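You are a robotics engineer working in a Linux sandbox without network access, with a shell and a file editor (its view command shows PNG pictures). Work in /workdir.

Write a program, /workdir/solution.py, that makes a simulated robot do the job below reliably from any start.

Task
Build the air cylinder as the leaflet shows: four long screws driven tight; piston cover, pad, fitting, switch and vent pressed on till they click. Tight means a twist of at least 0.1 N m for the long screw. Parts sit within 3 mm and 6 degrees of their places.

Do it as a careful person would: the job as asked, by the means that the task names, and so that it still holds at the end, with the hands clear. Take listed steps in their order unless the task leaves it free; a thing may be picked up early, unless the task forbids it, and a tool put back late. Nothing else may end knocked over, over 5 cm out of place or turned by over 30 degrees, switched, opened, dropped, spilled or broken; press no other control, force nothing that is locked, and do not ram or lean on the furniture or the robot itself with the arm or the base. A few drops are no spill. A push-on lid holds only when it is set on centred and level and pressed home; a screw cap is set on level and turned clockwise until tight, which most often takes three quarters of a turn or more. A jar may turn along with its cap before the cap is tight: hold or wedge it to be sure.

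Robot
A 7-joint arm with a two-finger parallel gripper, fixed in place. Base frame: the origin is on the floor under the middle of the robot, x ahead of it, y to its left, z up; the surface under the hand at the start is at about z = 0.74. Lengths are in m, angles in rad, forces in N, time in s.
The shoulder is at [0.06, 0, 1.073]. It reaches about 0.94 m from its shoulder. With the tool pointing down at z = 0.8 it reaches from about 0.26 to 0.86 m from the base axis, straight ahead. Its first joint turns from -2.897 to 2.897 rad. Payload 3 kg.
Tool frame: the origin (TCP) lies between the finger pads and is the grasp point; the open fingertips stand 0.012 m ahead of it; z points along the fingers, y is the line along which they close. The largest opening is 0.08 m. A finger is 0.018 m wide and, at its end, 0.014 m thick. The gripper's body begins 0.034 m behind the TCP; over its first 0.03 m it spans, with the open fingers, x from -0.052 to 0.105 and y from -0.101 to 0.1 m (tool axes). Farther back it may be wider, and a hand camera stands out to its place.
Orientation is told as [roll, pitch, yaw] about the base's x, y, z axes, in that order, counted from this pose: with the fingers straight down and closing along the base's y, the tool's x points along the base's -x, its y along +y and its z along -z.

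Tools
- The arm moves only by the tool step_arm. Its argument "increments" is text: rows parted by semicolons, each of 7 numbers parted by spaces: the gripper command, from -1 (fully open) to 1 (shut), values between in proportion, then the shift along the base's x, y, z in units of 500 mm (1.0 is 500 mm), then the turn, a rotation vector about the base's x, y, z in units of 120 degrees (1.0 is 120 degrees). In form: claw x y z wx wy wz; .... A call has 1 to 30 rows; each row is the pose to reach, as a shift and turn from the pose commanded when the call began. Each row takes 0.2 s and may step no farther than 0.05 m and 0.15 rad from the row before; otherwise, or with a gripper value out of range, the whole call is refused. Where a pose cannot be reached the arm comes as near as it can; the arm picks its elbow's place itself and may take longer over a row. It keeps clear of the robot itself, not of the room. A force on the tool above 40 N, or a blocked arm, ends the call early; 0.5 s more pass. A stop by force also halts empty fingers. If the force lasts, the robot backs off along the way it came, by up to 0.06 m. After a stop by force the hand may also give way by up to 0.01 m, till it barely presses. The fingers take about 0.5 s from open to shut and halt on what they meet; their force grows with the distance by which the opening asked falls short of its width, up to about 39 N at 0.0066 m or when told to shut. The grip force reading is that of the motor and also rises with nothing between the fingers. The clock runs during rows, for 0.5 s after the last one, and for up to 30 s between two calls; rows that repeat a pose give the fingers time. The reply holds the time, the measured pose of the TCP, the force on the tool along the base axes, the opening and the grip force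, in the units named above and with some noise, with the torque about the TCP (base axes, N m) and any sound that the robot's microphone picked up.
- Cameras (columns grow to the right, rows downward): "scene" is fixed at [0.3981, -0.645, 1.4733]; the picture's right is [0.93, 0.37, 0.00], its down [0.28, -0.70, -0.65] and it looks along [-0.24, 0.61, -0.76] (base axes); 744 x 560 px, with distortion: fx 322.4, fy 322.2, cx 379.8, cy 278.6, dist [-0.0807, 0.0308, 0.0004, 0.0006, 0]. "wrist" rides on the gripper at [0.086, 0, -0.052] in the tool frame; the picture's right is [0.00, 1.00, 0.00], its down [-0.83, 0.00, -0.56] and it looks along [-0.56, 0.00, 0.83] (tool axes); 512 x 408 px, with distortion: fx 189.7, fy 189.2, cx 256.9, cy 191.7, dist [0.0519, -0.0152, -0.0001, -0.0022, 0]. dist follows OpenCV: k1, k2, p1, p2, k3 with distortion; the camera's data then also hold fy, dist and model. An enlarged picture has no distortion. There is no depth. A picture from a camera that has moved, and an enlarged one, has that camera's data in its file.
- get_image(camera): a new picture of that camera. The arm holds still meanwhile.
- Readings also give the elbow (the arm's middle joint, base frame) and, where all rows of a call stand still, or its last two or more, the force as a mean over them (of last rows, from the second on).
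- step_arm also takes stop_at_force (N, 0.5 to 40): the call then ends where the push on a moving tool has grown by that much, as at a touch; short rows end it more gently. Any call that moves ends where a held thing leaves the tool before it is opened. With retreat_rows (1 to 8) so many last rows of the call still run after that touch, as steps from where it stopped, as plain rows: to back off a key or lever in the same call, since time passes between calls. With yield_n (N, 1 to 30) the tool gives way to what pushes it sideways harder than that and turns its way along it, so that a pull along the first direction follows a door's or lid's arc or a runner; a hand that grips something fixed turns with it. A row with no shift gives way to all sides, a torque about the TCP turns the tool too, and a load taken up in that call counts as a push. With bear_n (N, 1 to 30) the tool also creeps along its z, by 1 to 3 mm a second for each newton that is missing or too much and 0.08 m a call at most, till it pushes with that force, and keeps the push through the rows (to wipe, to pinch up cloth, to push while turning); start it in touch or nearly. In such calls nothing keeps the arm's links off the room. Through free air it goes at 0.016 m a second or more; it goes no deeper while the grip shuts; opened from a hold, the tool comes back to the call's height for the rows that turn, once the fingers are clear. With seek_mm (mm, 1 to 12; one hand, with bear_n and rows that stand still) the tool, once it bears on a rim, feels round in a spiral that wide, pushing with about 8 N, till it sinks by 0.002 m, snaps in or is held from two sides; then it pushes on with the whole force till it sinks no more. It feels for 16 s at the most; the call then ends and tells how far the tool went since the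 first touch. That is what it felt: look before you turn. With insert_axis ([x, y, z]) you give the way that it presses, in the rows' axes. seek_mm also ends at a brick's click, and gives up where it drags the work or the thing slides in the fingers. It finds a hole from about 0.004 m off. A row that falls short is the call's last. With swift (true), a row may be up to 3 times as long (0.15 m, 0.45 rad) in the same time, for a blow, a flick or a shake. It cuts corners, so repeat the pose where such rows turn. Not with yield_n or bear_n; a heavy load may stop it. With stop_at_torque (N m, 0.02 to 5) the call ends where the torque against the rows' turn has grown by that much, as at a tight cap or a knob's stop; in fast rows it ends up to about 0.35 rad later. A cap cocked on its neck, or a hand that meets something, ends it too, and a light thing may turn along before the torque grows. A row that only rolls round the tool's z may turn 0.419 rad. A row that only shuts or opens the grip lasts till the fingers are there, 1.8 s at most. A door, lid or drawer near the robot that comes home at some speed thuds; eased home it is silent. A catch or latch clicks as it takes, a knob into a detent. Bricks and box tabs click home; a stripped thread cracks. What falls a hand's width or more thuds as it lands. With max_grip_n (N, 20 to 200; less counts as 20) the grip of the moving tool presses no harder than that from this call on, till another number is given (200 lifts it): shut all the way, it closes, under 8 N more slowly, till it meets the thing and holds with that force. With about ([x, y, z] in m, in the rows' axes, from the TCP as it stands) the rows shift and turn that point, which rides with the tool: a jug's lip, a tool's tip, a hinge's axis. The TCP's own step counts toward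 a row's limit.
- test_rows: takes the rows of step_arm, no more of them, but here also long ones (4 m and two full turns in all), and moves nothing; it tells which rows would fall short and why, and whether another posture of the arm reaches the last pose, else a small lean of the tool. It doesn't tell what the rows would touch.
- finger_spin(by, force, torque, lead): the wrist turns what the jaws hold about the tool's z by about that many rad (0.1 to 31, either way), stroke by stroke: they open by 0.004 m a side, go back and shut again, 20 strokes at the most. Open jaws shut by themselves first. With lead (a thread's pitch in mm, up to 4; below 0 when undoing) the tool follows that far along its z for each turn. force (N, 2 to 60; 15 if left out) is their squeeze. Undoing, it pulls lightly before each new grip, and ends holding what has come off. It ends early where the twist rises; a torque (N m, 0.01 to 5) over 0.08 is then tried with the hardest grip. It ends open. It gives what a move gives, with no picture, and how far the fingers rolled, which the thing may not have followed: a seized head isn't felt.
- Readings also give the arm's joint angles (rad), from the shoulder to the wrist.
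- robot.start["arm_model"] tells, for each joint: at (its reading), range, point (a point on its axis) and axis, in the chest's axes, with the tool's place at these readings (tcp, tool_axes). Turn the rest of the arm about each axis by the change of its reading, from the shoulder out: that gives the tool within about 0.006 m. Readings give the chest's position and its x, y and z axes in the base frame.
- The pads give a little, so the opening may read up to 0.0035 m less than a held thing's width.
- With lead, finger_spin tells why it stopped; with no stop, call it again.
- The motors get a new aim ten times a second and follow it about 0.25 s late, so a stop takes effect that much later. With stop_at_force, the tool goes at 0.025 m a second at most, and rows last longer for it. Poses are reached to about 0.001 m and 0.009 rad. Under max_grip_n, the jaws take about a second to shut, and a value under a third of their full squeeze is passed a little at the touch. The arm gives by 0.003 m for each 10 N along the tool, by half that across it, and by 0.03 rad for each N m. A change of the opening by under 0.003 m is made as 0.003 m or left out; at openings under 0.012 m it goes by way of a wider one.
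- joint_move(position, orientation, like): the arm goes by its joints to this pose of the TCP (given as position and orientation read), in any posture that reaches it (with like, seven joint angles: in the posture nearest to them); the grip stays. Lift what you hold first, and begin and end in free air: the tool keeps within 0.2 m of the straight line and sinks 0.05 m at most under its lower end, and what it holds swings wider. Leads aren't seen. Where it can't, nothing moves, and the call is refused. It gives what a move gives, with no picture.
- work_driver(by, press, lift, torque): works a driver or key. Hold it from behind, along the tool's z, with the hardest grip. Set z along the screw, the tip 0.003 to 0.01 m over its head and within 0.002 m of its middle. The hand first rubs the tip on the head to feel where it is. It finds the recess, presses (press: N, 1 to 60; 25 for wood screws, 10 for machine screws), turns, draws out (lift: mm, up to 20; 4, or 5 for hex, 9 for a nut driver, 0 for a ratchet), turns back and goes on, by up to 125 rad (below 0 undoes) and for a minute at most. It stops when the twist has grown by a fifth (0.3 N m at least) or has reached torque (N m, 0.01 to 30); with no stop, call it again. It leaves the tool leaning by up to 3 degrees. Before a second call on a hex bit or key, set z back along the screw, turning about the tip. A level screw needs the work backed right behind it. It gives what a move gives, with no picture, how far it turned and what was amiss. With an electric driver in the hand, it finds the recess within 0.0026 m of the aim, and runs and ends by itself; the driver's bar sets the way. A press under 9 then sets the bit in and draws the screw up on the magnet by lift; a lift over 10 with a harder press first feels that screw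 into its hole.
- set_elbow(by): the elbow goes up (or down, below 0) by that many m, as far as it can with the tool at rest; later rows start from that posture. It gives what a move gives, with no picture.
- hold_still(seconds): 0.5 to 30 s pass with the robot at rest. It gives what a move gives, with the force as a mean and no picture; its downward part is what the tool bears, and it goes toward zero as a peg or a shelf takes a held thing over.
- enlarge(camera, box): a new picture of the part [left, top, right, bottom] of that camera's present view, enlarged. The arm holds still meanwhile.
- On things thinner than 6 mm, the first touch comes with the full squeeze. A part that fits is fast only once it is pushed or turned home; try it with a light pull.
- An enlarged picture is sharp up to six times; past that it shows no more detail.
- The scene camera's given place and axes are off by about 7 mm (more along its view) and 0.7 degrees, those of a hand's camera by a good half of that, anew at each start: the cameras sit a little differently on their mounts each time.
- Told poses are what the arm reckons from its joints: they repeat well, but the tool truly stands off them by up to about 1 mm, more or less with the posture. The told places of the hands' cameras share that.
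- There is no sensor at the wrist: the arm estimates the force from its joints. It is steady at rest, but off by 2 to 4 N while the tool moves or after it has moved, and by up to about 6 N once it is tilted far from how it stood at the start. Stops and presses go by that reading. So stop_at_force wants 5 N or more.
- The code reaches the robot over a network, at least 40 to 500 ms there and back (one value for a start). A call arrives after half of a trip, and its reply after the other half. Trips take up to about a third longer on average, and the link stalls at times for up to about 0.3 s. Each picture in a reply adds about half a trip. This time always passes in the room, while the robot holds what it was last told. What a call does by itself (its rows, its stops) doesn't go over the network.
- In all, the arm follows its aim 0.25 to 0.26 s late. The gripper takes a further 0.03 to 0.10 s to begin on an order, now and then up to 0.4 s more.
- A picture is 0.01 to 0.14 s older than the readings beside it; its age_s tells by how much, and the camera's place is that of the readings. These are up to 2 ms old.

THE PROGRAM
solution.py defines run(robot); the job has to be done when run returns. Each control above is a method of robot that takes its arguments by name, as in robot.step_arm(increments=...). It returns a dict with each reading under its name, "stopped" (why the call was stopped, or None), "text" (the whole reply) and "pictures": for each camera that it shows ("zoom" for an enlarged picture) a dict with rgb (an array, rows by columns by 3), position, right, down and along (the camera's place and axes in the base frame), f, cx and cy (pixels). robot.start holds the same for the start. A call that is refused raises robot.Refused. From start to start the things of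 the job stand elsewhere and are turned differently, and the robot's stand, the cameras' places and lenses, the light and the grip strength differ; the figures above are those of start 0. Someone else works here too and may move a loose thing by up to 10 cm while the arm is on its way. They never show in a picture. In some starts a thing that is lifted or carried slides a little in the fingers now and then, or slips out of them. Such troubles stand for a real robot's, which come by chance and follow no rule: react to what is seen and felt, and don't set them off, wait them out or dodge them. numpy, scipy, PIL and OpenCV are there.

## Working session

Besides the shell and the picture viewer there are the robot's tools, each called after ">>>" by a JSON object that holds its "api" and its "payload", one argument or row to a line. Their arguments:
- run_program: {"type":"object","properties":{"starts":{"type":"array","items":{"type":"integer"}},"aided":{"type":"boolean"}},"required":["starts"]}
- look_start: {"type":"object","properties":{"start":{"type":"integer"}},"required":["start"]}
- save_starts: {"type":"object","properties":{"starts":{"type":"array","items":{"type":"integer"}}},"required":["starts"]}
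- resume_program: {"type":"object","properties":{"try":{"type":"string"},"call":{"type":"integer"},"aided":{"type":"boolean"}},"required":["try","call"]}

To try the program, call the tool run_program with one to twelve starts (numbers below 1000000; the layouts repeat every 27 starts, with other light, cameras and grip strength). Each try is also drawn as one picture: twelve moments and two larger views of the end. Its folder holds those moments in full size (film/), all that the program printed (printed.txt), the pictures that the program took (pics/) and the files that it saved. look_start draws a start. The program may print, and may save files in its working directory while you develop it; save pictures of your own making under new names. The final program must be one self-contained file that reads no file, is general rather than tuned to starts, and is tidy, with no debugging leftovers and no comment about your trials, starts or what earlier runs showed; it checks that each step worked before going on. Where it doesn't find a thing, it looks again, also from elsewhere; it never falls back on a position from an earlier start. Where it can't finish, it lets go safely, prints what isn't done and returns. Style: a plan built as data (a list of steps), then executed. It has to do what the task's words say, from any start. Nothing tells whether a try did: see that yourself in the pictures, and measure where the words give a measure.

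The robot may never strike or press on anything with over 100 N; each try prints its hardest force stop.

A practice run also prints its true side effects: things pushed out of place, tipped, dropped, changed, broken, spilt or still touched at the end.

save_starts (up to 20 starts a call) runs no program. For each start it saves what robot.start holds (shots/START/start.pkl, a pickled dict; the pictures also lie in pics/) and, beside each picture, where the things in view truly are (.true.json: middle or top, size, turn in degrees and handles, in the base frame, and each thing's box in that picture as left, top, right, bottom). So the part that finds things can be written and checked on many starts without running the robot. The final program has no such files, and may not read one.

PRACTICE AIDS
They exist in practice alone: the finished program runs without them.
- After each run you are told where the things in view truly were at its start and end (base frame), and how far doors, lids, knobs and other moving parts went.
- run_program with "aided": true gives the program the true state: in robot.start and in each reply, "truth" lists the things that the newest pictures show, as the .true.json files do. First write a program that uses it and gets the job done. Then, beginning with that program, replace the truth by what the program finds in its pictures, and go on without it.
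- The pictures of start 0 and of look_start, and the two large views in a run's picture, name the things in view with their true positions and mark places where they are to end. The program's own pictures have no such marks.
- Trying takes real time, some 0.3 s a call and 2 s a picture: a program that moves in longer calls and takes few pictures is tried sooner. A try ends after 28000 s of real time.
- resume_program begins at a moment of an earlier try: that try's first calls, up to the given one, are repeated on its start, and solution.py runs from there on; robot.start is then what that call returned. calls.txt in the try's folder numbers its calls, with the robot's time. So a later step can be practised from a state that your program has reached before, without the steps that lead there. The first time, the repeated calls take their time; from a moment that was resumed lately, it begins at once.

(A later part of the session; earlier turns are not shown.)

```bash
cd /workdir/dev/src; cat 80_grasp.py 85_untangle.py
```

```text
# ---------------------------------------------------------------- planning a grasp

RELEASE_GAP = 3.5 * MM
HEADROOM = 0.12
ARM_ROOM = 12 * MM
MOST_SLANT = 43 * DEG
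FALL_COST = 30
# The room kept round the hand, the gap between each open finger and the thing, and the cost of so little room.
CLEARANCES = [(14 * MM, 7 * MM, 0.0), (6 * MM, 6 * MM, 0.6), (3 * MM, 4 * MM, 1.5), (1 * MM, 3 * MM, 3.5)]
ROOMY = CLEARANCES[:-1]
SIGHT_LINE = unit(np.array([-86.0, 0, 55]))     # from the camera to the fingers, in the tool's frame
TILTS = np.array([tool_axes(0, tilt * DEG) for tilt in range(-180, 180, 5)])


@dataclass
class Seat:
    """Where a thing is to go."""
    poses: list                 # any of these will do
    most_fall: float            # how far it may slide down to there by itself
    mouth: float = BENCH_Z      # the height of the rim or pin that guides it
    work: tuple = ()            # the things by which the camera aims
    firm: bool = False          # the mouth bears being felt for


@dataclass
class Grasp:
    """A way to put the fingers round a thing."""
    grip: Grip
    tool: np.ndarray
    hold: np.ndarray            # the thing's pose in the tool's frame once the fingers are shut
    cost: float


@dataclass
class Stance:
    """A pose of the tool that the arm can take, and how much there is against it."""
    tool: np.ndarray
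    joints: np.ndarray
    cost: float
    opening: float
    fall: float = 0.0           # how far above its seat the held thing has to be let go


@dataclass
class Transfer:
    """A way to take a thing and to set it down."""
    thing: Thing
    grasp: Grasp
    pick: Stance
    place: Stance

    @property
    def cost(self):
        return self.pick.cost + self.place.cost


def levelled(thing):
    """A thing's pose without a lean that is too slight to be real."""
    if angle_between(thing.pose[:3, 2], UP) > 2.5 * DEG:
        return thing.pose
    return nudged(thing.pose, np.r_[0, 0, 0, np.cross(thing.pose[:3, 2], UP)], thing.centre)


def grasps(thing, yaw):
    """The ways to put the fingers round a thing from above, beginning at a yaw if it stands and is round."""
    rest = levelled(thing)
    first = heading(turn(UP * yaw)[:, 0] @ rest[:3, :3] if thing.upright else rest[2, :3])
    for rank, grip in enumerate(thing.kind.grips):
        point, (least, most) = apply(rest, np.array(grip.point) * MM), np.sin(np.array(grip.tilts) * DEG)
        for spin in np.array(grip.spins or range(0, 360, 15 if thing.upright else 180)) * DEG:
            turned = rest @ pose(rot=turn(UP * (first + spin)))
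            facing, held = (rest[:3, :3] @ turn(UP * spin), rest) if grip.spins else (turned[:3, :3], turned)
            for rot in facing @ TILTS:
                if rot[2, 2] < -np.cos(MOST_SLANT) and least < rot[2, 0] < most and abs(rot[2, 1]) < 0.4:
                    tips = 12 * MM * rot[2, 2] - 9 * MM * abs(rot[2, 0])
                    tool = at_height(pose(point - 3 * MM * rot[:, 2], rot), point[2] - grip.depth * MM - tips)
                    hold = inverse(tool) @ held
                    end_on = not thing.upright and abs(hold[:3, 2] @ SIGHT_LINE) > 0.92
                    yield Grasp(grip, tool, hold, 0.3 * rank + 2 * (1 + rot[2, 2]) + 2 * end_on)


def fingertips_on(point, yaw, tilt, side=0.0):
    """The tool's pose with the lowest edge of the fingertips on a point, which may lie to one side."""
    return pose(point, tool_axes(yaw, tilt)) @ pose([9 * MM * np.sign(tilt), side, -12 * MM])


def is_covered(thing, things):
    """Whether another loose thing lies on a thing."""
    lifted = np.vstack([thing.skin + UP * lift for lift in (8 * MM, 16 * MM)])
    return any(other is not thing and other.kind.grips and other.centre[2] > thing.centre[2] + 2 * MM
               and other.distance(lifted).min() < -2 * MM for other in things)


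class Planner:
    """Chooses grasps with which the hand keeps clear of everything, where it takes a thing and where it sets it."""

    def __init__(self, chain, things):
        self.chain, self.things = chain, things
        self.veer = 0.0             # the yaw liked best, counted from the line from the shoulder to the tool

    def liked_yaw(self, place):
        return heading(place - self.chain.shoulder) + self.veer

    def wryness(self, tool):
        return 0.12 * abs(wrap(heading(tool[:3, 1]) - np.pi / 2 - self.liked_yaw(tool[:3, 3])))

    def stance(self, tool, cost, opening, points, fall=0.0):
        """The stance at a pose from which the tool can also go straight up; None if there is none."""
        for joints in self.chain.postures(tool):
            room = arm_room(self.chain, joints, points)
            higher = self.chain.solve(shifted(tool, UP * HEADROOM), joints)
            if room > ARM_ROOM and higher is not None and np.abs(higher - joints).max() < 1.2:
                strain = max(self.chain.strain(joints), self.chain.strain(higher))
                return Stance(tool, joints, cost + 1.5 * strain + max(0.0, 2 - room / 0.02), opening, fall)
        return None

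    def best_stance(self, tools, opening, points, most_fall):
        """The best stance among some poses for a hand that may stop short of them by most_fall."""
        options = []
        for tool in tools:
            near, falls = around(points, tool[:3, 3], 0.2), []
            for margin, _, cost in reversed(CLEARANCES):
                fall = lift_needed(tool, opening, near, margin)
                if fall > most_fall:
                    break
                falls.append((cost + FALL_COST * fall + self.wryness(tool), fall, shifted(tool, UP * fall)))
            options += sorted(falls, key=itemgetter(0))[:1]
        best = None
        for cost, fall, tool in sorted(options, key=itemgetter(0)):
            if best and best.cost < cost + 0.25:
                break
            stance = self.stance(tool, cost, opening, points, fall)
            best = stance if stance and (not best or stance.cost < best.cost) else best
        return best

    def place(self, grip, hold, seat, points):
        """The best stance for setting a held thing in a seat, or None."""
        tools = [tool for tool in np.array(seat.poses) @ inverse(hold) if tool[2, 2] < 0.1]
        return self.best_stance(tools, grip.width * MM + 2 * RELEASE_GAP, points, max(0.0, seat.most_fall - 1.5 * MM))

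    def pushing(self, thing, opening, scene, slack):
        """The best stance with the fingertips on a thing's top, or within some slack above it; or None."""
        top = flat(thing.centre) + UP * thing.skin[:, 2].max()
        for tilts in [0], [-30, 30], [-62, -70, 78]:
            tools = [fingertips_on(top, yaw * DEG, tilt * DEG) for yaw, tilt in product(range(0, 360, 15), tilts)]
            stance = self.best_stance(tools, opening, obstacles(scene, thing), slack)
            if stance:
                return stance
        return None

    def picks(self, thing, points, clearances):
        """The grasps that keep clear of the points, the best first, each with the opening for it."""
        near, own = around(points, thing.centre, 0.2 + thing.kind.shape.radius), tops(thing.skin)
        near[near[:, 2] < thing.skin[:, 2].min() + 2 * MM, 2] -= 2.5 * MM      # what it rests on needs little margin

        def fitted(grasp, margin, gap, cost):
            opening = min(grasp.grip.width * MM + 2 * gap, WIDE_OPEN)
            lift = lift_needed(grasp.tool, opening, near, margin)
            if lift < (grasp.grip.depth - 2) * MM:
                lift = max(lift, lift_needed(grasp.tool, opening, own, 0.3 * MM))
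            if lift < (grasp.grip.depth - 2) * MM:
                tool = shifted(grasp.tool, UP * lift)
                return replace(grasp, tool=tool, hold=inverse(tool) @ grasp.tool @ grasp.hold,
                               cost=grasp.cost + cost + lift / 0.01), opening
            return None

        queue = [(grasp.cost + self.wryness(grasp.tool), number, grasp, None)
                 for number, grasp in enumerate(grasps(thing, self.liked_yaw(thing.centre)))]
        heapify(queue)
        while queue:
            cost, number, grasp, opening = heappop(queue)
            if opening:
                yield grasp, opening
            elif self.chain.may_reach(grasp.tool) and fitted(grasp, *clearances[-1]):
                grasp, opening = next(filter(None, (fitted(replace(grasp, cost=cost), *room) for room in clearances)))
                heappush(queue, (grasp.cost, number, grasp, opening))

    def can_take(self, thing, points, clearances):
        return any(self.stance(grasp.tool, 0.0, opening, points)
                   for grasp, opening in self.picks(thing, points, clearances))

    def transfer(self, thing, seat, scene, clearances=ROOMY):
        """The best way to bring a thing to a seat among the things of a scene, or None."""
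        points, places, best = obstacles(scene, thing), {}, None
        for grasp, opening in [] if is_covered(thing, scene) else self.picks(thing, points, clearances):
            grip, hold = grasp.grip, grasp.hold
            if best and grasp.cost + FALL_COST * best.place.fall + 0.25 > best.cost:
                break
            key = (grip, *np.round(hold[:3, 3] / (2 * MM)), *np.round(hold[:3, :3].ravel() * 30))
            if key not in places:
                places[key] = hold, self.place(grip, hold, seat, points)
            like, place = places[key]
            if place and (not best or grasp.cost + place.cost + 0.25 < best.cost):
                pick = self.stance(grasp.tool, grasp.cost, opening, points)
                if pick and (not best or pick.cost + place.cost < best.cost):
                    best = Transfer(thing, grasp, pick, replace(place, tool=place.tool @ like @ inverse(hold)))
        return best

    def best_transfer(self, things, seat, scene, clearances=ROOMY):
        """The best way to bring any one of some things to a seat, or None."""
        transfers = [self.transfer(thing, seat, scene, clearances) for thing in things]
        return min(filter(None, transfers), key=attrgetter("cost"), default=None)


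# ---------------------------------------------------------------- making room

@dataclass
class Drag:
    """A way to slide a thing along the bench under the fingertips."""
    thing: Thing
    pick: Stance
    path: list                  # the tool's poses on the way, in its frame at the start


class Untangler:
    """Plans the moves after which a part that is hemmed in, or at the edge of the arm's reach, can be taken."""

    def __init__(self, surveyor, planner):
        self.surveyor, self.planner, self.chain, self.things = surveyor, planner, planner.chain, planner.things

    def rooms(self, spots, points):
        """How much room the hand has at spots, less what they lie beyond easy reach."""
        shadows = np.minimum(1.5 * (points[:, 2] - BENCH_Z), 0.1)
        return np.array([(np.linalg.norm(points[:, :2] - spot[:2], axis=1) - shadows).min()
                         - max(0.0, length(flat(spot - self.chain.shoulder)) - 0.75) for spot in spots])

    def free_spots(self, scene):
        """Places on the bench that are in easy reach and clear of everything; the roomiest first."""
        spots = np.array([flat(self.chain.shoulder) + reach * turn(UP * yaw)[:, 0] + UP * BENCH_Z
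                          for reach in np.arange(0.44, 0.73, 0.02) for yaw in np.arange(-np.pi, np.pi, 0.035)])
        spots = spots[self.surveyor.inside(spots) > 0.07]
        rooms = self.rooms(spots, obstacles(dict.fromkeys(self.things + scene))[::3])
        for _ in range(6):
            spot = spots[rooms.argmax()]
            rooms[np.linalg.norm(spots - spot, axis=1) < 0.06] = -1
            yield spot

    def way_aside(self, thing, scene, seat, clearances):
        """A transfer to a free spot; with a seat, to one from which it can later go there. None if there is none."""
        kind, others, planner = thing.kind, obstacles(self.things, thing), self.planner
        if not planner.can_take(thing, others, clearances):
            return None
        rests = sorted(kind.rests, key=lambda rest: abs(rest[2, 2] - thing.pose[2, 2]))[:1]
        rests = [shifted(rest, -flat(apply(rest, kind.shape.centre))) for rest in rests + list(kind.tumbles) * thing.tumbled
                 if Thing(kind, rest).skin[:, 2].min() < 2 * MM]
        scene = [other for other in scene if other is not thing]
        for spot, rest in product(self.free_spots(scene), rests):
            laid = [Thing(kind, pose(spot) @ spin @ rest) for spin in spins_of(8)]
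            near = around(others, spot, 0.2) * [1, 1, 0] + UP * laid[0].centre[2]
            laid = [there for there in laid if there.distance(near).min(initial=1) > 0.015]
            if seat:
                distinct = laid if kind.folds or abs(rest[2, 2]) < 0.7 else laid[:1]
                later = [planner.transfer(there, seat, scene) for there in distinct]
                least = min((way.cost for way in later if way), default=0)
                laid = [there for there, way in zip(laid, cycle(later)) if way and way.cost < least + 1]
            poses = [there.pose @ spin for there in laid for spin in spins_of(kind.folds or 2)]
            transfer = poses and planner.transfer(thing, Seat(poses, 5 * MM), self.things, clearances)
            if transfer:
                return transfer
        return None

    def footholds(self, thing, points):
        """The stances with both fingertips, or one of the open fingers, on a thing's top; the best first."""
        own, near, stances = tops(thing.skin), around(points, thing.centre, 0.25), []
        contacts = [(0.55 * thing.kind.grips[0].width * MM, 0.0)]
        contacts += [(WIDE_OPEN, side * (WIDE_OPEN / 2 + 7 * MM)) for side in (-1, 1) if thing.upright]
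        yaws = np.arange(0, 360, 10) * DEG if thing.upright else thing.yaw + np.array([0, np.pi])
        options = []
        for (opening, side), yaw, tilt in product(contacts, yaws, np.arange(-55, 56, 5) * DEG):
            tool = fingertips_on(thing.centre, yaw, tilt, side)
            if self.chain.may_reach(tool):
                tool = shifted(tool, UP * lift_needed(tool, opening, own, 0.0))
                costs = (cost for margin, _, cost in CLEARANCES if not lift_needed(tool, opening, near, margin))
                if not lift_needed(tool, opening, near, CLEARANCES[-1][0]):
                    options.append((next(costs) + bool(side) + 2 * abs(tilt) + self.planner.wryness(tool), tool, opening))
        for cost, tool, opening in sorted(options, key=itemgetter(0)):
            stances += filter(None, [self.planner.stance(tool, cost, opening, points)])
            if len(stances) == 40:
                break
        return sorted(stances, key=attrgetter("cost"))

    def slides(self, thing):
        """The paths along which a thing can slide without meeting anything, each as a list of moves."""
        near = [other for other in self.things if other is not thing and other.distance(thing.centre) < 0.2]
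        skin = thing.skin[::3]

        def gaps(move):
            return np.array([other.distance(apply(move, skin)).min() for other in near])

        least = np.minimum(gaps(pose()), 6 * MM) - MM
        twists = np.array([0, 45, -45, 90, -90] if thing.kind.folds else [0]) * DEG
        for way, reach, twist in product(spins_of(18), (0.02, 0.04, 0.07, 0.1), twists):
            shares = np.linspace(0, 1, 2 + int(max(reach / 0.006, abs(twist) / 0.12)))[1:]
            path = [nudged(pose(), share * np.r_[reach * way[:3, 0], 0, 0, twist], thing.centre) for share in shares]
            if all((gaps(move) > least).all() for move in path[::-1]):
                yield path

    def follows(self, stance, path, points):
        """Whether the hand keeps clear, and the arm keeps its posture, on a path from a stance."""
        near = around(points, stance.tool[:3, 3], 0.3)
        if any(lift_needed(move @ stance.tool, stance.opening, near, 1.5 * MM) for move in path[::-1]):
            return False
        joints = self.chain.solve(path[-1] @ stance.tool, stance.joints)
        return joints is not None and arm_room(self.chain, joints, points) > ARM_ROOM

    def drag(self, thing):
        """A drag to where a low thing can be taken or, failing that, has more room. None if there is none."""
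        points = obstacles(self.things, thing)
        low = thing.kind in LOOSE and thing.skin[:, 2].max() < BENCH_Z + 0.045
        stances = self.footholds(thing, points) if low else []
        paths = list(self.slides(thing)) if stances else []
        ends = [thing.centre] + [apply(path[-1], thing.centre) for path in paths]
        rooms, inside = np.minimum(self.rooms(ends, points), 0.05), self.surveyor.inside(ends)
        gains = rooms[1:] - rooms[0] - [len(path) * MM for path in paths]
        fallback = None
        for k in np.argsort(-gains):
            path, onward = paths[k], inside[k + 1] > min(0.05, inside[0])
            stance = onward and next((stance for stance in stances if self.follows(stance, path, points)), None)
            if stance:
                drag = Drag(thing, stance, [inverse(stance.tool) @ move @ stance.tool for move in path])
                if self.planner.can_take(Thing(thing.kind, path[-1] @ thing.pose), points, ROOMY[:-1]):
                    return drag
                fallback = fallback or (drag if gains[k] > 0 else None)
        return fallback

    def way_out(self, thing, scene, seat=None):
        """The safest move that frees a thing: a roomy transfer, else a drag, else a tight transfer. Or None."""
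        if is_covered(thing, self.things):
            return None
        return (self.way_aside(thing, scene, seat, ROOMY) or self.drag(thing)
                or self.way_aside(thing, scene, seat, CLEARANCES))

    def remedy(self, thing, seat, scene):
        """A move of a thing, or of a loose neighbour, after which the thing can go to a seat. Or None."""
        def is_free_without(*others):
            return self.planner.transfer(thing, seat, [other for other in scene if other not in others])

        gaps = {other: other.distance(thing.skin).min() for other in self.surveyor.loose(*LOOSE)
                if other in scene and other is not thing}
        near, blockers = sorted((other for other in gaps if gaps[other] < 0.12), key=gaps.get), []
        if near and is_free_without(*near):
            blockers = [other for other in near if is_free_without(other)] or near[:1]
        ways = [self.way_out(thing, scene, seat)] + [self.way_out(other, scene) for other in blockers]
        if not any(ways):
            ways = [self.way_out(other, scene) for other in near if gaps[other] < other.skin[:, 2].max() - BENCH_Z + 0.015]
        return min(filter(None, ways), key=lambda way: way.pick.cost + 2 * isinstance(way, Drag), default=None)

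    def push_remedy(self, thing, opening, slack):
        """A move of a loose part that keeps the fingertips from a thing's top, or None."""
        loose = self.surveyor.loose(*LOOSE)
        stance = self.planner.pushing(thing, opening, [other for other in self.things if other not in loose], slack)
        blockers = [other for other in loose if stance and (
            lift_needed(stance.tool, opening, other.skin, 3 * MM)
            or arm_room(self.chain, stance.joints, other.skin) < ARM_ROOM)]
        return next(filter(None, (self.way_out(other, self.things) for other in blockers)), None)
```

```bash
cd /workdir/dev/src; cat 90_skills.py
```

```text
# ---------------------------------------------------------------- handling the parts

# The spread of a held thing's pose along and about the tool's axes.
STEADY = [1.2 * MM, 0.6 * MM, 1.2 * MM, 0.01, 0.02, 0.01]
TURNED = [1.5 * MM, 0.6 * MM, 1.5 * MM, 0.01, 0.07, 0.01]
SLID = [6 * MM, 0.6 * MM, 6 * MM, 0.02, 0.12, 0.02]
SLID_STRAIGHT = [2 * MM, 0.6 * MM, 6 * MM, 0.01, 0.01, 0.01]
# What may have become of a hold since it was last seen: how much speaks against that, how far the thing has tipped
# about the line of the fingers, and the spread from there. A screw tips along the line of sight, where it doesn't show.
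CHANGES = [(0.02, 0.0, STEADY), (0.04, 0.0, TURNED), (0.07, 0.0, SLID), (0.09, 0.2, SLID), (0.09, -0.2, SLID)]
SCREW_CHANGES = [(0.02, 0.0, STEADY), (0.07, 0.0, SLID_STRAIGHT)]
# How many mm beside the aim a part is set on one try after another: across and along the line of the fingers.
DITHER = [(0, 0), (0, 0), (2.2, 0), (-2.2, 0), (0, 1.5), (0, -1.5), (4.5, 0), (-4.5, 0)]


def measure_hold(load, grasp, view, work):
    """A held thing as a view shows it, still as it was gripped or else changed: (share of edges borne out, thing)."""
    between, fits = view.tool @ pose(UP * 3 * MM), []
    changes = [(load.pose, *change) for change in (SCREW_CHANGES if load.kind is SCREW else CHANGES)]
    for hold, doubt, tip, spread in [(grasp.hold, 0.0, 0.0, STEADY), *changes]:
        start = Thing(load.kind, nudged(view.tool @ hold, np.r_[0, 0, 0, tip * between[:3, 1]], between[:3, 3]))
        held, support = measure(start, [view], [*spread, grasp.grip.squash], work, between)
        fits.append((support - doubt, held))
    NOTE("  holds", fits=[fit[0] for fit in fits])
    return max(fits, key=itemgetter(0))


class Hand:
    """Takes things, carries them and sets them down, by what the camera shows and the arm feels."""

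    def __init__(self, surveyor, planner):
        self.surveyor, self.planner = surveyor, planner
        self.pilot, self.camera = surveyor.pilot, surveyor.camera
        self.arm, self.things = self.pilot.arm, surveyor.things
        self.taken = None           # the transfer by which the load was taken

    def look(self, points, margin):
        view = self.camera.look(points, margin)
        self.arm.tool = view.tool
        return view

    def lower(self, goal, speed=0.025, force=8):
        """Goes to a pose unless it meets something. Returns by how much it stays above it."""
        self.arm.move(goal, speed=speed, stop_at_force=force)
        return self.arm.tool[2, 3] - goal[2, 3]

    def sink(self, goal):
        """Lowers the load; a rim that it meets may steer it aside. Returns by how much it stays above the goal."""
        short, before = self.lower(goal), 1.0
        while 1.5 * MM < short < before - 0.7 * MM:
            short, before = self.lower(shifted(self.arm.tool, -UP * short), 0.015, 12), short
        return short

    def withdraw(self, least=0.06):
        """Rises till the fingers are above what stands near them."""
        tool = self.arm.tool
        top = around(obstacles(self.things), tool[:3, 3], 0.03)[:, 2].max(initial=0)
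        goals = [shifted(tool, UP * 0.02), shifted(tool, UP * max(least, top + 0.035 - tool[2, 3]))]
        if not self.arm.move(*goals, speed=[0.05, 0.15]):
            self.arm.move(goals[-1], speed=0.05)

    def updated(self, way, planned):
        """The pose planned for taking or dragging a thing, now that it has been seen anew. It has to be clear still."""
        thing, pick = way.thing, way.pick
        change = np.r_[thing.centre - planned.centre, UP * wrap(thing.yaw - planned.yaw)]
        tool = nudged(pick.tool, change, planned.centre)
        if (thing not in self.things or length(change[:3]) > 10 * MM or abs(change[5]) > 10 * DEG
                or abs(thing.pose[2, 2] - planned.pose[2, 2]) > 0.1
                or lift_needed(tool, pick.opening, obstacles(self.things, thing), 0.0) > 3 * MM):
            raise Trouble(f"things about the {thing.kind.name} are not where they were")
        return tool

    def approach(self, way):
        """Comes to just above a thing, with a look at its surroundings and a close one at itself.
        Returns the pose to go down to."""
        thing, pick, pilot, surveyor = way.thing, way.pick, self.pilot, self.surveyor
        planned = copy(thing)
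        tall = [other.skin for other in surveyor.loose(*LOOSE)
                if other.centre[2] > BENCH_Z + 15 * MM and other.distance(thing.centre) < 0.2]
        self.arm.aim_fingers(pick.opening)
        pilot.travel(pilot.raised(shifted(pick.tool, UP * HEADROOM), Pilot.CRUISE), pick.joints)
        above = self.look(np.vstack([thing.skin, *tall]), 0.08)
        surveyor.review(above)
        pilot.travel(shifted(self.updated(way, planned), UP * 0.04), pick.joints)
        surveyor.pinpoint(thing, above, self.look(thing.skin, 10 * MM))
        tool = self.updated(way, planned)
        clear = np.clip(thing.skin[:, 2].max() + 18 * MM - tool[2, 3], 10 * MM, 0.04)
        pilot.travel(shifted(tool, UP * clear), pick.joints)
        return tool

    def take(self, transfer):
        thing, grip, arm, pilot = transfer.thing, transfer.grasp.grip, self.arm, self.pilot
        short = self.lower(self.approach(transfer))
        if short < 2.5 * MM:
            arm.fingers(grip.closed * MM)
        NOTE("grip", thing.kind.name, short=short / MM, opening=arm.opening / MM, width=transfer.grasp.grip.width)
        self.things.remove(thing)
        self.taken, pilot.grip = replace(transfer, pick=replace(transfer.pick, tool=arm.tool)), grip
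        if not (pilot.holds() and -5 < arm.opening / MM - grip.width < 3):
            arm.fingers(transfer.pick.opening)
            self.withdraw()
            raise Lost(thing.kind)
        pilot.load = Thing(thing.kind, transfer.grasp.hold)
        lifted = shifted(arm.tool, UP * 0.03)
        pilot.require(arm.move(lifted, pilot.raised(lifted, Pilot.CRUISE), speed=[0.06, 0.2]))

    def drag(self, drag):
        """Slides a thing along the bench, and looks where it has come to lie."""
        thing, arm = drag.thing, self.arm
        tool = self.approach(drag)
        push = arm.force[2] + 6
        self.lower(shifted(tool, UP * 4 * MM), force=6)
        self.lower(shifted(tool, -UP * 5 * MM), speed=0.01, force=6)
        for _ in range(4):
            if arm.force[2] < push:
                arm.move(shifted(arm.tool, -UP * MM), speed=0.015)
        start = arm.tool
        NOTE("bearing", force=arm.force)
        arm.move(*[start @ step for step in drag.path], speed=0.035, stop_at_force=20)
        thing.pose = at_height(arm.tool, start[2, 3]) @ inverse(start) @ thing.pose
        NOTE("dragged", thing.kind.name, height=(start[2, 3] - tool[2, 3]) / MM, push=push, force=arm.force, went=(arm.tool[:3, 3] - start[:3, 3]) / MM)
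        self.withdraw()
        self.look_after(thing, 6 * MM)

    def look_after(self, thing, doubt):
        """Looks where a thing has come to rest."""
        self.surveyor.confirm([thing], [self.look(thing.skin, 10 * doubt)], resting_spread(thing.kind, doubt))

    def let_go(self, opening, thing):
        """Opens the fingers and rises. Returns the thing, which is taken to be at its pose."""
        self.arm.fingers(opening)
        self.pilot.load = None
        self.things.append(thing)
        self.withdraw()
        return thing

    def lay_down(self, stance):
        """Sets the load down by feel, and looks where it has come to lie."""
        tool = shifted(stance.tool, -UP * stance.fall)
        self.pilot.travel(shifted(tool, UP * (0.025 + self.rack_depth())), stance.joints)
        self.sink(tool)
        self.pilot.require_load()
        laid = Thing(self.pilot.load.kind, tool @ self.taken.grasp.hold)
        self.look_after(self.let_go(stance.opening, laid), 4 * MM)

    def rack_depth(self):
        """How far the load reached down into the furniture that it was taken from."""
        thing = self.taken.thing
        racks = [other.skin[:, 2].max() for other in self.things
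                 if other.kind in FURNITURE and other.distance(thing.skin).min() < -3 * MM]
        return max(racks, default=BENCH_Z) - BENCH_Z

    def work_shift(self, view, work, screen):
        """How far a view shows the work from where it is known to be, which is the arm's own error there."""
        return fit_edges([Sighting(view, thing.kind.shape, lambda x, t=thing.pose: shifted(t, x),
                                   in_line([screen] + [other for other in work if other is not thing], thing, view))
                          for thing in work], [MM, MM, MM])[0] if work else np.zeros(3)

    def aim(self, goal, work):
        """Measures the load in the fingers and the work under it, in one picture. Returns the pose
        of the tool that brings the load to its goal."""
        self.pilot.require_load()
        load, grasp = self.pilot.load, self.taken.grasp
        view = self.look(np.vstack([self.pilot.load_skin(self.arm.tool), Thing(load.kind, goal).skin]), 15 * MM)
        support, held = measure_hold(load, grasp, view, work)
        shift = self.work_shift(view, work, held)
        NOTE("aim", support=support, moved=(apply(inverse(view.tool), held.centre) - apply(grasp.hold, load.kind.shape.centre)) / MM, turned=angle_between((view.tool @ grasp.hold)[:3, 2], held.pose[:3, 2]) / DEG, shift=shift / MM, view=view, things=[held] + [Thing(t.kind, shifted(t.pose, shift)) for t in work])
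        if support < 0.16:
            raise Trouble(f"the {load.kind.name} is not to be made out in the fingers")
        load.pose = inverse(view.tool) @ held.pose
        rot = goal[:3, :3] if load.kind.folds else turn_between(held.pose[:3, 2], goal[:3, 2]) @ held.pose[:3, :3]
        return pose(goal[:3, 3] + shift, rot) @ inverse(load.pose)

    def bring(self, seat, place=None):
        """Carries the load to just above the mouth of a seat. Returns the stance for letting go, as aimed."""
        for _ in range(3):
            kind, hold = self.pilot.load.kind, self.pilot.load.pose
            place = place or self.planner.place(self.pilot.grip, hold, seat, obstacles(self.things))
            if not place:
                raise Trouble(f"the {kind.name} cannot be set down as it is held")
            seated = shifted(place.tool, -UP * place.fall)
            goal = Thing(kind, seated @ hold)
            bottom, girth = goal.skin[:, 2].min(), np.linalg.norm((goal.skin - goal.pose[:3, 3])[:, :2], axis=1).max()
            top = around(obstacles(seat.work), goal.pose[:3, 3], girth + 2 * MM)[:, 2].max(initial=seat.mouth)
            high, low = top + 25 * MM - bottom, max(seat.mouth + 8 * MM - bottom, place.fall)
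            self.pilot.travel(shifted(seated, UP * high), place.joints)
            tool = self.aim(goal.pose, seat.work)
            if length(tool[:3, 3] - seated[:3, 3]) < 8 * MM and angle_between(tool[:3, 2], seated[:3, 2]) < 5 * DEG:
                way_down = shifted(tool, UP * (high - 12 * MM)), shifted(tool, UP * low)
                if self.arm.move(*way_down, speed=0.025, stop_at_force=12):
                    return replace(place, tool=shifted(self.aim(goal.pose, seat.work), UP * place.fall))
                self.pilot.require_load()
            place = None
        raise Trouble(f"the {kind.name} does not stay put in the fingers")

    def line_up(self, tool):
        """Moves level till the tool is straight above a pose."""
        apart = inverse(tool) @ at_height(self.arm.tool, tool[2, 3])
        if length(apart[:3, 3]) > 0.3 * MM or length(rotvec_of(apart[:3, :3])) > 0.3 * DEG:
            self.arm.move(at_height(tool, max(self.arm.tool[2, 3] - 3 * MM, tool[2, 3])), speed=0.02)

    def set_down(self, seat, place=None):
        """Sets the load in a seat, far enough for it to be guided the rest of the way. Returns the thing."""
        for across, along in np.array(DITHER) * MM:
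            aimed = self.bring(seat, place)
            line = unit(flat(aimed.tool[:3, 1]))
            tool = shifted(aimed.tool, across * np.cross(line, UP) + along * line)
            self.line_up(tool)
            start = self.arm.tool
            short = self.sink(tool)
            NOTE("lowered", short=short / MM, fall=aimed.fall / MM, force=self.arm.force)
            allowed = np.clip(seat.most_fall - aimed.fall, 1.5 * MM, 4 * MM if seat.firm else None)
            if seat.firm and short > min(allowed, 2.5 * MM) and self.pilot.holds():
                self.arm.bear_down(8, seek_mm=4)
                short = self.arm.tool[2, 3] - tool[2, 3]
                NOTE("felt", short=short / MM, aside=(self.arm.tool[:3, 3] - tool[:3, 3]) @ turn(UP * (heading(tool[:3, 1]) - np.pi / 2)) / MM, force=self.arm.force)
            self.pilot.require_load()
            if short < allowed:
                return self.let_go(aimed.opening, Thing(self.pilot.load.kind, seat.poses[0]))
            self.arm.move(at_height(self.arm.tool, start[2, 3]), speed=0.05)
            place = None
        raise Trouble(f"the {self.pilot.load.kind.name} does not go in")

    def locate(self, thing, work, reach):
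        """Looks for a thing at its pose and up to a height above it. Returns it as seen, or None."""
        view = self.look(np.vstack([thing.skin, thing.skin + UP * reach]), 20 * MM)
        shift, best, most = self.work_shift(view, work, thing), None, 0.15
        for lift in np.arange(0, reach + MM, 4 * MM):
            score, seen = verified(Thing(thing.kind, shifted(thing.pose, shift + UP * lift)), [view],
                                   [0.7 * MM, 0.7 * MM, 1.5 * MM, 0.03, 0.03, 0.03], work)
            score *= 1.25 if lift == 0 else 1
            if score > most:
                best, most = Thing(thing.kind, shifted(seen.pose, -shift)), score
        NOTE("locate", thing.kind.name, score=most, off=((best or thing).centre - thing.centre) / MM, lean=angle_between((best or thing).pose[:3, 2], UP) / DEG, yaw=wrap((best or thing).yaw - thing.yaw) / DEG, shift=shift / MM, view=view, things=[Thing(thing.kind, shifted((best or thing).pose, shift))])
        return best

    def touch(self, stance, above):
        """Lowers the fingertips on a thing that may stand some way above its seat, and pushes it lightly.
        Returns how far above its seat they find it."""
        seated = shifted(stance.tool, -UP * stance.fall)
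        self.arm.aim_fingers(stance.opening)
        self.pilot.travel(shifted(seated, UP * (above + 8 * MM)), stance.joints)
        self.lower(stance.tool if stance.fall else shifted(seated, -UP * 9 * MM), force=12)
        NOTE("touch", height=(self.arm.tool[2, 3] - seated[2, 3]) / MM, fall=stance.fall / MM, force=self.arm.force)
        return self.arm.tool[2, 3] - seated[2, 3]

    def press(self, force):
        """Pushes down, a little harder each time, till there is a click. Returns whether there was one."""
        for _ in range(10):
            if "snap" in self.arm.sounds or self.arm.force[2] > force:
                break
            if not self.arm.move(shifted(self.arm.tool, -UP * 3 * MM), speed=0.015):
                break
            NOTE("pressing", z=(self.arm.tool[2, 3] - BENCH_Z) / MM, force=self.arm.force)
        return "snap" in self.arm.sounds

    def drive(self):
        """Feels for the recess under the driver's tip and bears on it, which runs the driver till
        its clutch clicks. Returns where the tip was then, or None if there was no click."""
        arm, slack = self.arm, self.arm.twist
        arm.sounds = ""
        arm.bear_down(16, seek_mm=4)
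        for _ in range(4):
            if "click" not in arm.sounds:
                arm.bear_down(18)
        tip = apply(arm.tool @ self.pilot.load.pose, UP * BIT_TIP * MM)
        self.draw_out(tip, slack)
        return tip if "click" in arm.sounds else None

    def draw_out(self, tip, slack):
        """Lifts the bit out of the recess, after giving way to the twist that would wedge it there."""
        arm = self.arm
        for _ in range(6):
            twist = arm.twist - slack
            NOTE("draw out", twist=twist, force=arm.force, z=arm.tool[2, 3] / MM)
            if abs(twist) > 0.15:
                arm.move(nudged(arm.tool, np.r_[np.zeros(5), np.clip(0.07 * twist, -0.05, 0.05)], tip))
            elif arm.move(shifted(arm.tool, UP * 12 * MM), speed=0.02, stop_at_force=25):
                break
        self.pilot.require(arm.move(shifted(arm.tool, UP * 0.025), speed=0.04))
```

```bash
cd /workdir/dev/src; cat 95_plan.py ../run.py; cat ../h.py; cat ../st.py
```

```text
# ---------------------------------------------------------------- the steps

class Survey:
    def __str__(self):
        return "find the fixture, the parts and the driver"

    def run(self, job):
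        job.surveyor.survey()


class ClearWays:
    def __str__(self):
        return "move aside the parts that would be hard to get at"

    def run(self, job):
        """Goes through the plan in thought, and makes room where a part could not be taken in its turn."""
        used, added = [], []
        for step in PLAN:
            if isinstance(step, Put):
                seat = step.seat(job)
                transfer = job.clear_way(step.kind, seat, used, added)
                used += [transfer.thing] if transfer else job.parts(step.kind, seat, used)[:1]
                added.append(Thing(step.kind, seat.poses[0]))


def is_seated(seen, thing):
    return bool(seen) and length(seen.centre - thing.centre) < 3 * MM and angle_between(seen.pose[:3, 2], UP) < 4 * DEG


@dataclass
class Put:
    """Sets a part in its seat. Lengths are in mm, in the fixture's frame."""
    kind: Kind
    height: float               # of the seat
    mouth: float                # the height of the rim or pin that guides the part
    most_fall: float            # how far it may slide down by itself
    astride: float = 0          # the opening at which the fingertips bear on its top
    at: tuple = (0, 0)
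    firm: bool = False          # the mouth bears being felt for

    def __str__(self):
        return f"put the {self.kind.name} in its place"

    def seat(self, job):
        seated = job.frame() @ pose(np.r_[self.at, self.height] * MM)
        return Seat([seated @ likeness for likeness in self.kind.likenesses()], self.most_fall * MM,
                    job.frame()[2, 3] + self.mouth * MM, tuple(job.surveyor.built), self.firm)

    def run(self, job):
        if not job.unchecked:
            job.surveyor.built.append(self.put(job, self.seat(job)))
            job.unchecked = True
        trouble = self.check(job, *job.surveyor.built[::-1])
        job.unchecked = False
        if trouble:
            job.surveyor.built.pop()
            raise trouble

    def put(self, job, seat):
        job.find(self.kind)
        transfer = (job.clear_way(self.kind, seat)
                    or job.planner.best_transfer(job.parts(self.kind, seat), seat, job.things, CLEARANCES))
        if not transfer:
            for part in job.parts(self.kind, seat)[:1]:
                job.surveyor.revisit(part)
            raise Trouble(f"the hand cannot get at the {self.kind.name}")
        NOTE("plan", self.kind.name, cost=(transfer.pick.cost, transfer.place.cost), fall=transfer.place.fall / MM, tilt=[np.arctan2(T[2, 0], -T[2, 2]) / DEG for T in (transfer.pick.tool, transfer.place.tool)])
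        job.arm.sounds = ""
        job.hand.take(transfer)
        try:
            return job.hand.set_down(seat, transfer.place)
        except Lost:
            if length(flat(job.arm.tool[:3, 3] - seat.poses[0][:3, 3])) > 0.05:
                raise
            return job.hand.let_go(transfer.place.opening, Thing(self.kind, seat.poses[0]))

    def check(self, job, thing, *work):
        """Sees or feels whether the part has gone all the way down, and pushes on one that hangs.
        Returns what is amiss with it, if anything."""
        hand, reach = job.hand, (self.mouth + 15 - self.height) * MM
        seen = hand.locate(thing, work, 12 * MM)
        if not is_seated(seen, thing):
            hanging = hand.locate(thing, work, reach) or thing
            slack = max(0.0, hanging.centre[2] - thing.centre[2] - 10 * MM)
            stance = job.clear_top(thing, self.astride * MM, slack)
            height = hand.touch(stance, reach)
            hand.withdraw()
            if abs(height) < 3 * MM and not stance.fall:
                return None
            seen = height > 0 and hand.locate(thing, work, reach)
        if is_seated(seen, thing):
            thing.pose = nudged(thing.pose, np.r_[np.zeros(5), wrap(seen.yaw - thing.yaw)])
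            return None
        if seen:
            thing.pose = seen.pose
            return Trouble(f"the {thing.kind.name} is stuck above its seat")
        job.things.remove(thing)
        return Lost(thing.kind)


@dataclass
class Press:
    """Presses the part that was put last."""
    kind: Kind
    astride: float = 0

    def __str__(self):
        return f"press the {self.kind.name} on till it clicks"

    def run(self, job):
        job.hand.touch(job.clear_top(job.surveyor.built[-1], self.astride * MM), 3 * MM)
        clicked = job.hand.press(35)
        job.hand.withdraw()
        if not clicked:
            raise Trouble(f"the {self.kind.name} did not click")


@dataclass
class Drive:
    """Drives a long screw, with the electric driver."""
    at: tuple

    def __str__(self):
        return "drive a long screw tight"

    def run(self, job):
        standing, driven = (job.frame() @ pose(np.r_[self.at, height] * MM) for height in (SCREW_SET, SCREW_DRIVEN))
        screw = min((thing for thing in job.surveyor.built if thing.kind is SCREW),
                    key=lambda thing: length(thing.pose[:3, 3] - standing[:3, 3]))
        head = screw.skin[:, 2].max()
        over = at_height(standing, head + (4 - BIT_TIP) * MM)
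        seat = Seat([over @ spin for spin in spins_of(12)], 0.0, head, tuple(job.surveyor.built))
        job.hold(DRIVER, seat)
        tool = job.hand.bring(seat).tool
        job.hand.line_up(tool)
        job.hand.lower(tool)
        tip = job.hand.drive()
        NOTE("driven", tip=None if tip is None else apply(inverse(driven), tip) / MM)
        job.pilot.require_load()
        if tip is None or tip[2] > Thing(SCREW, driven).skin[:, 2].max() - MM:
            raise Trouble("the screw is not driven home")
        screw.pose = driven


class ReturnDriver:
    def __str__(self):
        return "put the electric driver back in its rack"

    def run(self, job):
        rack = next(thing for thing in job.things if thing.kind is DRIVER_RACK)
        seat = Seat([job.driver_home], 0.03, rack.skin[:, 2].max())
        job.hold(DRIVER, seat)
        driver = job.hand.set_down(seat)
        job.hand.look_after(driver, 2 * MM)
        if driver not in job.things or length(driver.pose[:3, 3] - job.driver_home[:3, 3]) > 10 * MM:
            raise Trouble("the driver is not in its rack")


BLOCK_TOP, BOSS_TOP, PISTON_TOP, BARREL_TOP, CAP_TOP, ROD_SHOULDER, ROD_TIP = 34, 44, 74, 137.4, 155.6, 178, 191.3
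SCREW_SET, SCREW_DRIVEN = 32.5, 26.5

PLAN = [
    Survey(),
    ClearWays(),
    Put(GASKET, 34, BOSS_TOP, most_fall=8, astride=42),
    Put(FITTING, 24.3, BLOCK_TOP, most_fall=8, at=PORT, firm=True),
    Press(FITTING),
    Put(SWITCH, 20.7, BLOCK_TOP, most_fall=10, at=POCKET, firm=True),
    Press(SWITCH),
    Put(ROD, 35.8, BOSS_TOP, most_fall=4),
    Put(SEAL, 49, ROD_SHOULDER, most_fall=125, astride=25),
    Put(MAGNET, 57, ROD_SHOULDER, most_fall=117, astride=25),
    Put(SEAL, 65, ROD_SHOULDER, most_fall=109, astride=25),
    Put(COVER, 74, ROD_SHOULDER, most_fall=100, astride=21),
    Press(COVER, astride=21),
    Put(SPRING, 82, ROD_SHOULDER, most_fall=90, astride=21),
    Put(BUMPER, 122.5, ROD_SHOULDER, most_fall=52, astride=21),
    Put(BARREL, 37.4, PISTON_TOP, most_fall=28, astride=34),
    Put(CAP, 137.6, BARREL_TOP, most_fall=4, astride=34),
    *[Put(SCREW, SCREW_SET, CAP_TOP, most_fall=30, at=at) for at in BOLTS],
    *[Drive(at) for at in BOLTS],
    ReturnDriver(),
    Put(BUSH, 139.6, ROD_SHOULDER, most_fall=13, astride=21),
    Put(WIPER, 160.8, ROD_SHOULDER, most_fall=14, astride=21),
    Put(PAD, 178.3, ROD_TIP, most_fall=9, firm=True),
    Press(PAD),
    Put(VENT, 144.6, CAP_TOP, most_fall=8, at=VENT_HOLE, firm=True),
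    Press(VENT),
]


# ---------------------------------------------------------------- the job

class Job:
    VEERS = np.array([0, 0, 50, -50, 0, 100, -100, 25, -25, 0]) * DEG      # the side from which each try comes

    def __init__(self, robot):
        self.arm, self.things = Arm(robot), []
        self.pilot = Pilot(self.arm, self.things)
        self.surveyor = Surveyor(self.pilot, Camera(self.arm))
        self.planner = Planner(self.arm.chain, self.things)
        self.untangler = Untangler(self.surveyor, self.planner)
        self.hand = Hand(self.surveyor, self.planner)
        self.driver_home = None
        self.unchecked = False      # the part that was put last has yet to be checked

    def frame(self):
        """The fixture's frame; once the front cap is on, turned as that is."""
        built = self.surveyor.built
        host = next((thing for thing in built if thing.kind is CAP), built[0])
        return pose(built[0].pose[:3, 3], host.pose[:3, :3])

    def parts(self, kind, seat, used=()):
        """The parts to choose from for a seat: one that is stuck there, or else all of the kind."""
        parts = [thing for thing in self.surveyor.loose(kind) if thing not in used]
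        return [thing for thing in parts if length(flat(thing.centre - seat.poses[0][:3, 3])) < 15 * MM] or parts

    def shift(self, way):
        """Moves a thing out of the way."""
        NOTE(type(way).__name__, way.thing.kind.name, cost=way.pick.cost, opening=way.pick.opening / MM, tilt=np.arctan2(way.pick.tool[2, 0], -way.pick.tool[2, 2]) / DEG)
        if isinstance(way, Drag):
            self.hand.drag(way)
        else:
            self.hand.take(way)
            self.hand.lay_down(way.place)

    def find(self, kind):
        """Makes sure that a loose thing of a kind is known. If none is to be seen, looks under the
        front cap, and then for one that has fallen over or lies on top of something."""
        surveyor = self.surveyor
        if not surveyor.loose(kind) and surveyor.search_bench([kind]):
            for cap in surveyor.loose(CAP):
                spot, way = cap.centre, self.untangler.way_out(cap, self.things)
                if way:
                    self.shift(way)
                    surveyor.search_near([kind], spot)
        if not surveyor.loose(kind):
            surveyor.fallen.add(kind)
            if surveyor.search_bench([kind]):
                raise DeadEnd(f"the {kind.name} is not to be seen")

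    def clear_way(self, kind, seat, used=(), added=()):
        """Moves things aside till a part of a kind can be brought to a seat with room to spare, in a scene
        that lacks the used things and has the added ones. Returns the transfer for that, or None."""
        for moves_left in (4, 3, 2, 1, 0):
            scene = [thing for thing in self.things if thing not in used] + list(added)
            parts = self.parts(kind, seat, used)
            transfer = self.planner.best_transfer(parts, seat, scene)
            remedies = (self.untangler.remedy(part, seat, scene) for part in parts)
            remedy = moves_left and not transfer and next(filter(None, remedies), None)
            if not remedy:
                NOTE("rehearsed", kind.name, cost=(transfer.pick.cost, transfer.place.cost) if transfer else "NONE")
                break
            NOTE("making room for", kind.name)
            self.shift(remedy)
        return transfer

    def clear_top(self, thing, opening, slack=0.0):
        """Moves parts aside till the fingertips can get at a thing's top. Returns the stance for that."""
        for moves_left in (3, 2, 1, 0):
            stance = self.planner.pushing(thing, opening, self.things, slack)
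            if stance:
                return stance
            remedy = moves_left and self.untangler.push_remedy(thing, opening, slack)
            if not remedy:
                break
            self.shift(remedy)
        raise Trouble(f"the fingers cannot get at the top of the {thing.kind.name}")

    def hold(self, kind, seat):
        """Takes a tool for use at a seat, unless it is in the hand."""
        if not self.pilot.load:
            self.find(kind)
            transfer = self.planner.best_transfer(self.surveyor.loose(kind), seat, self.things, CLEARANCES)
            if not transfer:
                raise Trouble(f"the hand cannot get at the {kind.name}")
            self.hand.take(transfer)
            if self.driver_home is None:
                self.driver_home = levelled(transfer.thing)

    def recover(self, trouble):
        """Searches for a thing that has gone astray, or puts a held part back where it was taken."""
        if isinstance(trouble, Lost):
            self.arm.aim_fingers(WIDE_OPEN)
            self.surveyor.fallen.add(trouble.kind)
            self.surveyor.search_near([trouble.kind], self.arm.tool[:3, 3])
        elif self.pilot.load:
            self.arm.fingers(self.pilot.grip.closed * MM)
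            self.pilot.require_load()
            if self.pilot.load.kind is not DRIVER:
                self.hand.lay_down(self.hand.taken.pick)

    def do(self, step):
        """Carries out a step, and tries again from another side where it goes wrong."""
        last_trouble = None
        for veer in self.VEERS:
            self.planner.veer = veer
            try:
                self.recover(last_trouble)
                return step.run(self)
            except (Trouble, self.arm.robot.Refused) as trouble:
                print(f"While trying to {step}: {trouble}.")
                NOTE("TROUBLE", trouble)
                last_trouble = trouble
        raise DeadEnd(f"could not {step}")

    def finish(self):
        """Leaves the hand empty and well above the bench."""
        if self.pilot.load:
            with suppress(Trouble):
                self.hand.lay_down(self.hand.taken.pick)
        if self.pilot.load:
            self.hand.lower(at_height(self.arm.tool, BENCH_Z))
            self.arm.fingers(WIDE_OPEN)
            self.pilot.load = None
        self.arm.move(self.pilot.raised(self.arm.tool, 0.28), speed=0.1)


def run(robot):
    job, steps = Job(robot), list(PLAN)
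    try:
        while steps:
            job.do(steps[0])
            steps.pop(0)
    except DeadEnd as trouble:
        print(f"Stopped: {trouble}. Not done: {'; '.join(map(str, steps))}.")
    job.finish()
    if not steps:
        print("The air cylinder is built.")


# ---------------------------------------------------------------- DEV HARNESS
import pickle, os, json, time, traceback
CFG = json.load(open('/workdir/dev/cfg.json'))
KINDS = {k.name: k for k in list(globals().values()) if isinstance(k, Kind)}
TIMES = {}; LOG = []; PICS = [0]; CLOCK = [0.0]; CALLS = [0]
def fmt(v):
    if isinstance(v, str) or v is None: return str(v)
    a = np.asarray(v, float)
    return '%.2f' % a if a.ndim == 0 else '[' + ' '.join('%.2f' % x for x in a.ravel()) + ']'
def log(s):
    with open('log.txt', 'a') as f: f.write('%6.1f %s\n' % (CLOCK[0], s))
def NOTE(*a, view=None, things=(), quiet=False, **k):
    tag = ''
    if view is not None:
        PICS[0] += 1; tag = ' #%d' % PICS[0]
        pickle.dump(dict(rgb=view.rgb, f=view.f, c=view.centre + 0.5, camera=view.camera, tool=view.tool, hand=view.hand.kind.shape.solids[0].centre, bench=view.bench,
                         opening=JOB[0].arm.opening, things=[(t.kind.name, t.pose) for t in things], all=[(t.kind.name, t.pose) for t in JOB[0].pilot.things], tag=' '.join(map(str, a))), open('v%03d.pkl' % PICS[0], 'wb'))
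    log(' '.join(map(str, a)) + ' ' + ' '.join(f'{n}={fmt(v)}' for n, v in k.items()) + tag)
JOB = [None]
class Tap:
    def __init__(s, robot, start): s.robot, s.start, s.Refused, s.last = robot, start, robot.Refused, robot.start
    def __getattr__(s, n):
        f = getattr(s.robot, n)
        def call(**k):
            t0 = time.time()
            try: r = f(**k); TIMES[n] = np.add(TIMES.get(n, 0), [1, time.time() - t0])
            except s.Refused as e:
                log(f'   REFUSED {n}: {e}'); raise
            CLOCK[0] = r.get('clock', CLOCK[0]); CALLS[0] += 1
            if 'position' in r: s.last = r
            extra = [x for x in r if x not in ('clock', 'position', 'orientation', 'ft_force', 'moment', 'gripper_width', 'grip_force', 'joint angles', 'elbow', 'chest position', 'chest axes', 'stopped', 'text', 'pictures', 'truth', 'mean force') and not x.startswith(('joints allow', 'stopped in', 'stops so far'))]
            if r.get('stopped') or (extra and n != 'enlarge'): log(f'   {n}: stopped={str(r.get("stopped"))[:60]} F={fmt(r.get("ft_force", 0))} ' + ' '.join(f'{x}={r[x]}' for x in extra))
            with open('replies.txt', 'a') as g: g.write(f'--- {CALLS[0]} {n} ' + ' '.join(f'{a}={b}' for a, b in k.items() if a != 'increments') + '\n' + r.get('text', '') + '\n')
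            return r
        return call
def pack(t): return (t.kind.name, t.pose)
def save_state(job, name, index):
    sv, cam = job.surveyor, job.surveyor.camera
    start = dict(job.arm.robot.start); load = None
    if job.pilot.load:
        k = job.hand.taken; g = k.grasp
        load = dict(load=pack(job.pilot.load), thing=pack(k.thing), grip=k.thing.kind.grips.index(g.grip), g=(g.tool, g.hold, g.cost), pick=vars(k.pick), place=vars(k.place))
    pickle.dump(dict(start=start, index=index, calls=CALLS[0], things=[pack(t) for t in sv.things], built=[sv.things.index(t) for t in sv.built], load=load, home=job.driver_home, outline=sv.outline,
                     told_mount=cam.told_mount, error=cam.error, bench=cam.bench, offset=job.arm.offset, claw=job.arm.claw), open(f'state{index:02d}.pkl', 'wb'))
    log(f'== STATE {index} call {CALLS[0]} real {time.time() - T0:.0f}: {name}')
def load_state(robot, path):
    d = pickle.load(open(path, 'rb')); job = Job(Tap(robot, d['start'])); sv, cam = job.surveyor, job.surveyor.camera
    un = lambda a: Thing(KINDS[a[0]], a[1])
    sv.things.extend(un(a) for a in d['things']); sv.built.extend(sv.things[i] for i in d['built']); sv.fixture = sv.built[0]
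    cam.told_mount, cam.error, cam.bench, job.arm.offset, job.arm.claw = d['told_mount'], d['error'], d['bench'], d['offset'], d['claw']
    job.driver_home = d.get('home')
    sv.outline = d['outline'] if 'outline' in d else apply(sv.fixture.pose, [[-.6,-.19,0],[.6,-.19,0],[.6,.41,0],[-.6,.41,0]])[:, :2].astype(np.float32)
    if d.get('load'):
        L = d['load']; job.pilot.load = un(L['load']); th = un(L['thing'])
        job.hand.taken = Transfer(th, Grasp(th.kind.grips[L['grip']], *L['g']), Stance(**L['pick']), Stance(**L['place'])); job.pilot.grip = job.hand.taken.grasp.grip
    CALLS[0] = d['calls']
    if 'position' in robot.start: job.arm.read(robot.start)
    else: job.arm.read(job.arm.robot.hold_still(seconds=0.5))
    return job, d['index']
T0 = time.time()
def run(robot):
    try:
        if CFG.get('resume'):
            job, first = load_state(robot, CFG['resume']); first = CFG.get('first', first)
        else:
            job, first = Job(Tap(robot, robot.start)), 0
        JOB[0] = job
        if CFG.get('exec'): exec(open(CFG['exec']).read(), {**globals(), 'job': job})
        last = min(len(PLAN), CFG.get('until', 99))
        for index, step in list(enumerate(PLAN))[first:last]:
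            if index: save_state(job, step, index)
            job.do(step)
            if not index: log('found: ' + ', '.join(t.kind.name for t in job.surveyor.things))
        save_state(job, 'end', max(first, last))
        job.finish()
    except Exception:
        log(traceback.format_exc()); print('EXC', traceback.format_exc()[-300:])
    print('real %.0f s' % (time.time() - T0), {k: v.round().tolist() for k, v in TIMES.items()}, 'cpu %.0f' % time.process_time())
"""offline loader of saved states, and a top-down plot"""
from lib import *
def state(run,n):
    d=pickle.load(open(f'/workdir/runs/{run}/state{n:02d}.pkl','rb'))
    class R: start=d['start']; Refused=Exception
    job=Job(R()); sv=job.surveyor; cam=sv.camera
    job.things+=[Thing(ALLK[k],p) for k,p in d['things']]; sv.built.extend(job.things[i] for i in d['built']); sv.fixture=sv.built[0]; sv.outline=d['outline']
    cam.told_mount,cam.error,cam.bench=d['told_mount'],d['error'],d['bench']
    return job
def plot(job,centre=None,span=0.7,extra=(),f='/workdir/dev/show.png'):
    F=job.surveyor.fixture.pose; B=inverse(F); c=np.array([0,.08,0]) if centre is None else apply(B,centre)
    W=1200; s=W/(2*span); H=700; im=np.full((H,W,3),255,np.uint8)
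    px=lambda P:np.c_[W/2+(apply(B,P)[:,0]-c[0])*s,H/2-(apply(B,P)[:,1]-c[1])*s].astype(int)
    pts=np.vstack([t.skin for t in job.things]+list(extra)); o=np.argsort(pts[:,2]); pts=pts[o]
    col=cv2.applyColorMap(np.clip((pts[:,2]-BENCH_Z)/0.12*255,0,255).astype(np.uint8)[:,None],cv2.COLORMAP_JET)[:,0]
    for p,k in zip(px(pts),col): cv2.circle(im,tuple(p),max(1,int(s*0.002)),tuple(map(int,k)),-1)
    for t in job.things: cv2.putText(im,t.kind.name,tuple(px(t.centre[None])[0]),0,.45,(0,0,0),1)
    cv2.polylines(im,[px(np.c_[job.surveyor.outline,np.full(len(job.surveyor.outline),BENCH_Z)])],True,(0,0,0))
    cv2.circle(im,tuple(px(job.arm.chain.shoulder[None])[0]),8,(0,0,255),-1)
    for r in (.3,.75,.85): cv2.circle(im,tuple(px(job.arm.chain.shoulder[None])[0]),int(r*s),(150,150,255),1)
    cv2.imwrite(f,im)
import json
from PIL import Image
def zoom(run,n,job,opening=0.08):
    z=json.load(open(f'/workdir/runs/{run}/pics/{n:03d}_zoom.json')); z['rgb']=np.array(Image.open(f'/workdir/runs/{run}/pics/{n:03d}_zoom.png').convert('RGB'))
    cam=job.surveyor.camera; t=told_pose(z)
    return View(z,t@cam.error,t@inverse(cam.told_mount),opening,cam.bench)
def zooms(run): return sorted(int(os.path.basename(f)[:3]) for f in glob.glob(f'/workdir/runs/{run}/pics/*_zoom.png'))
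import os
```

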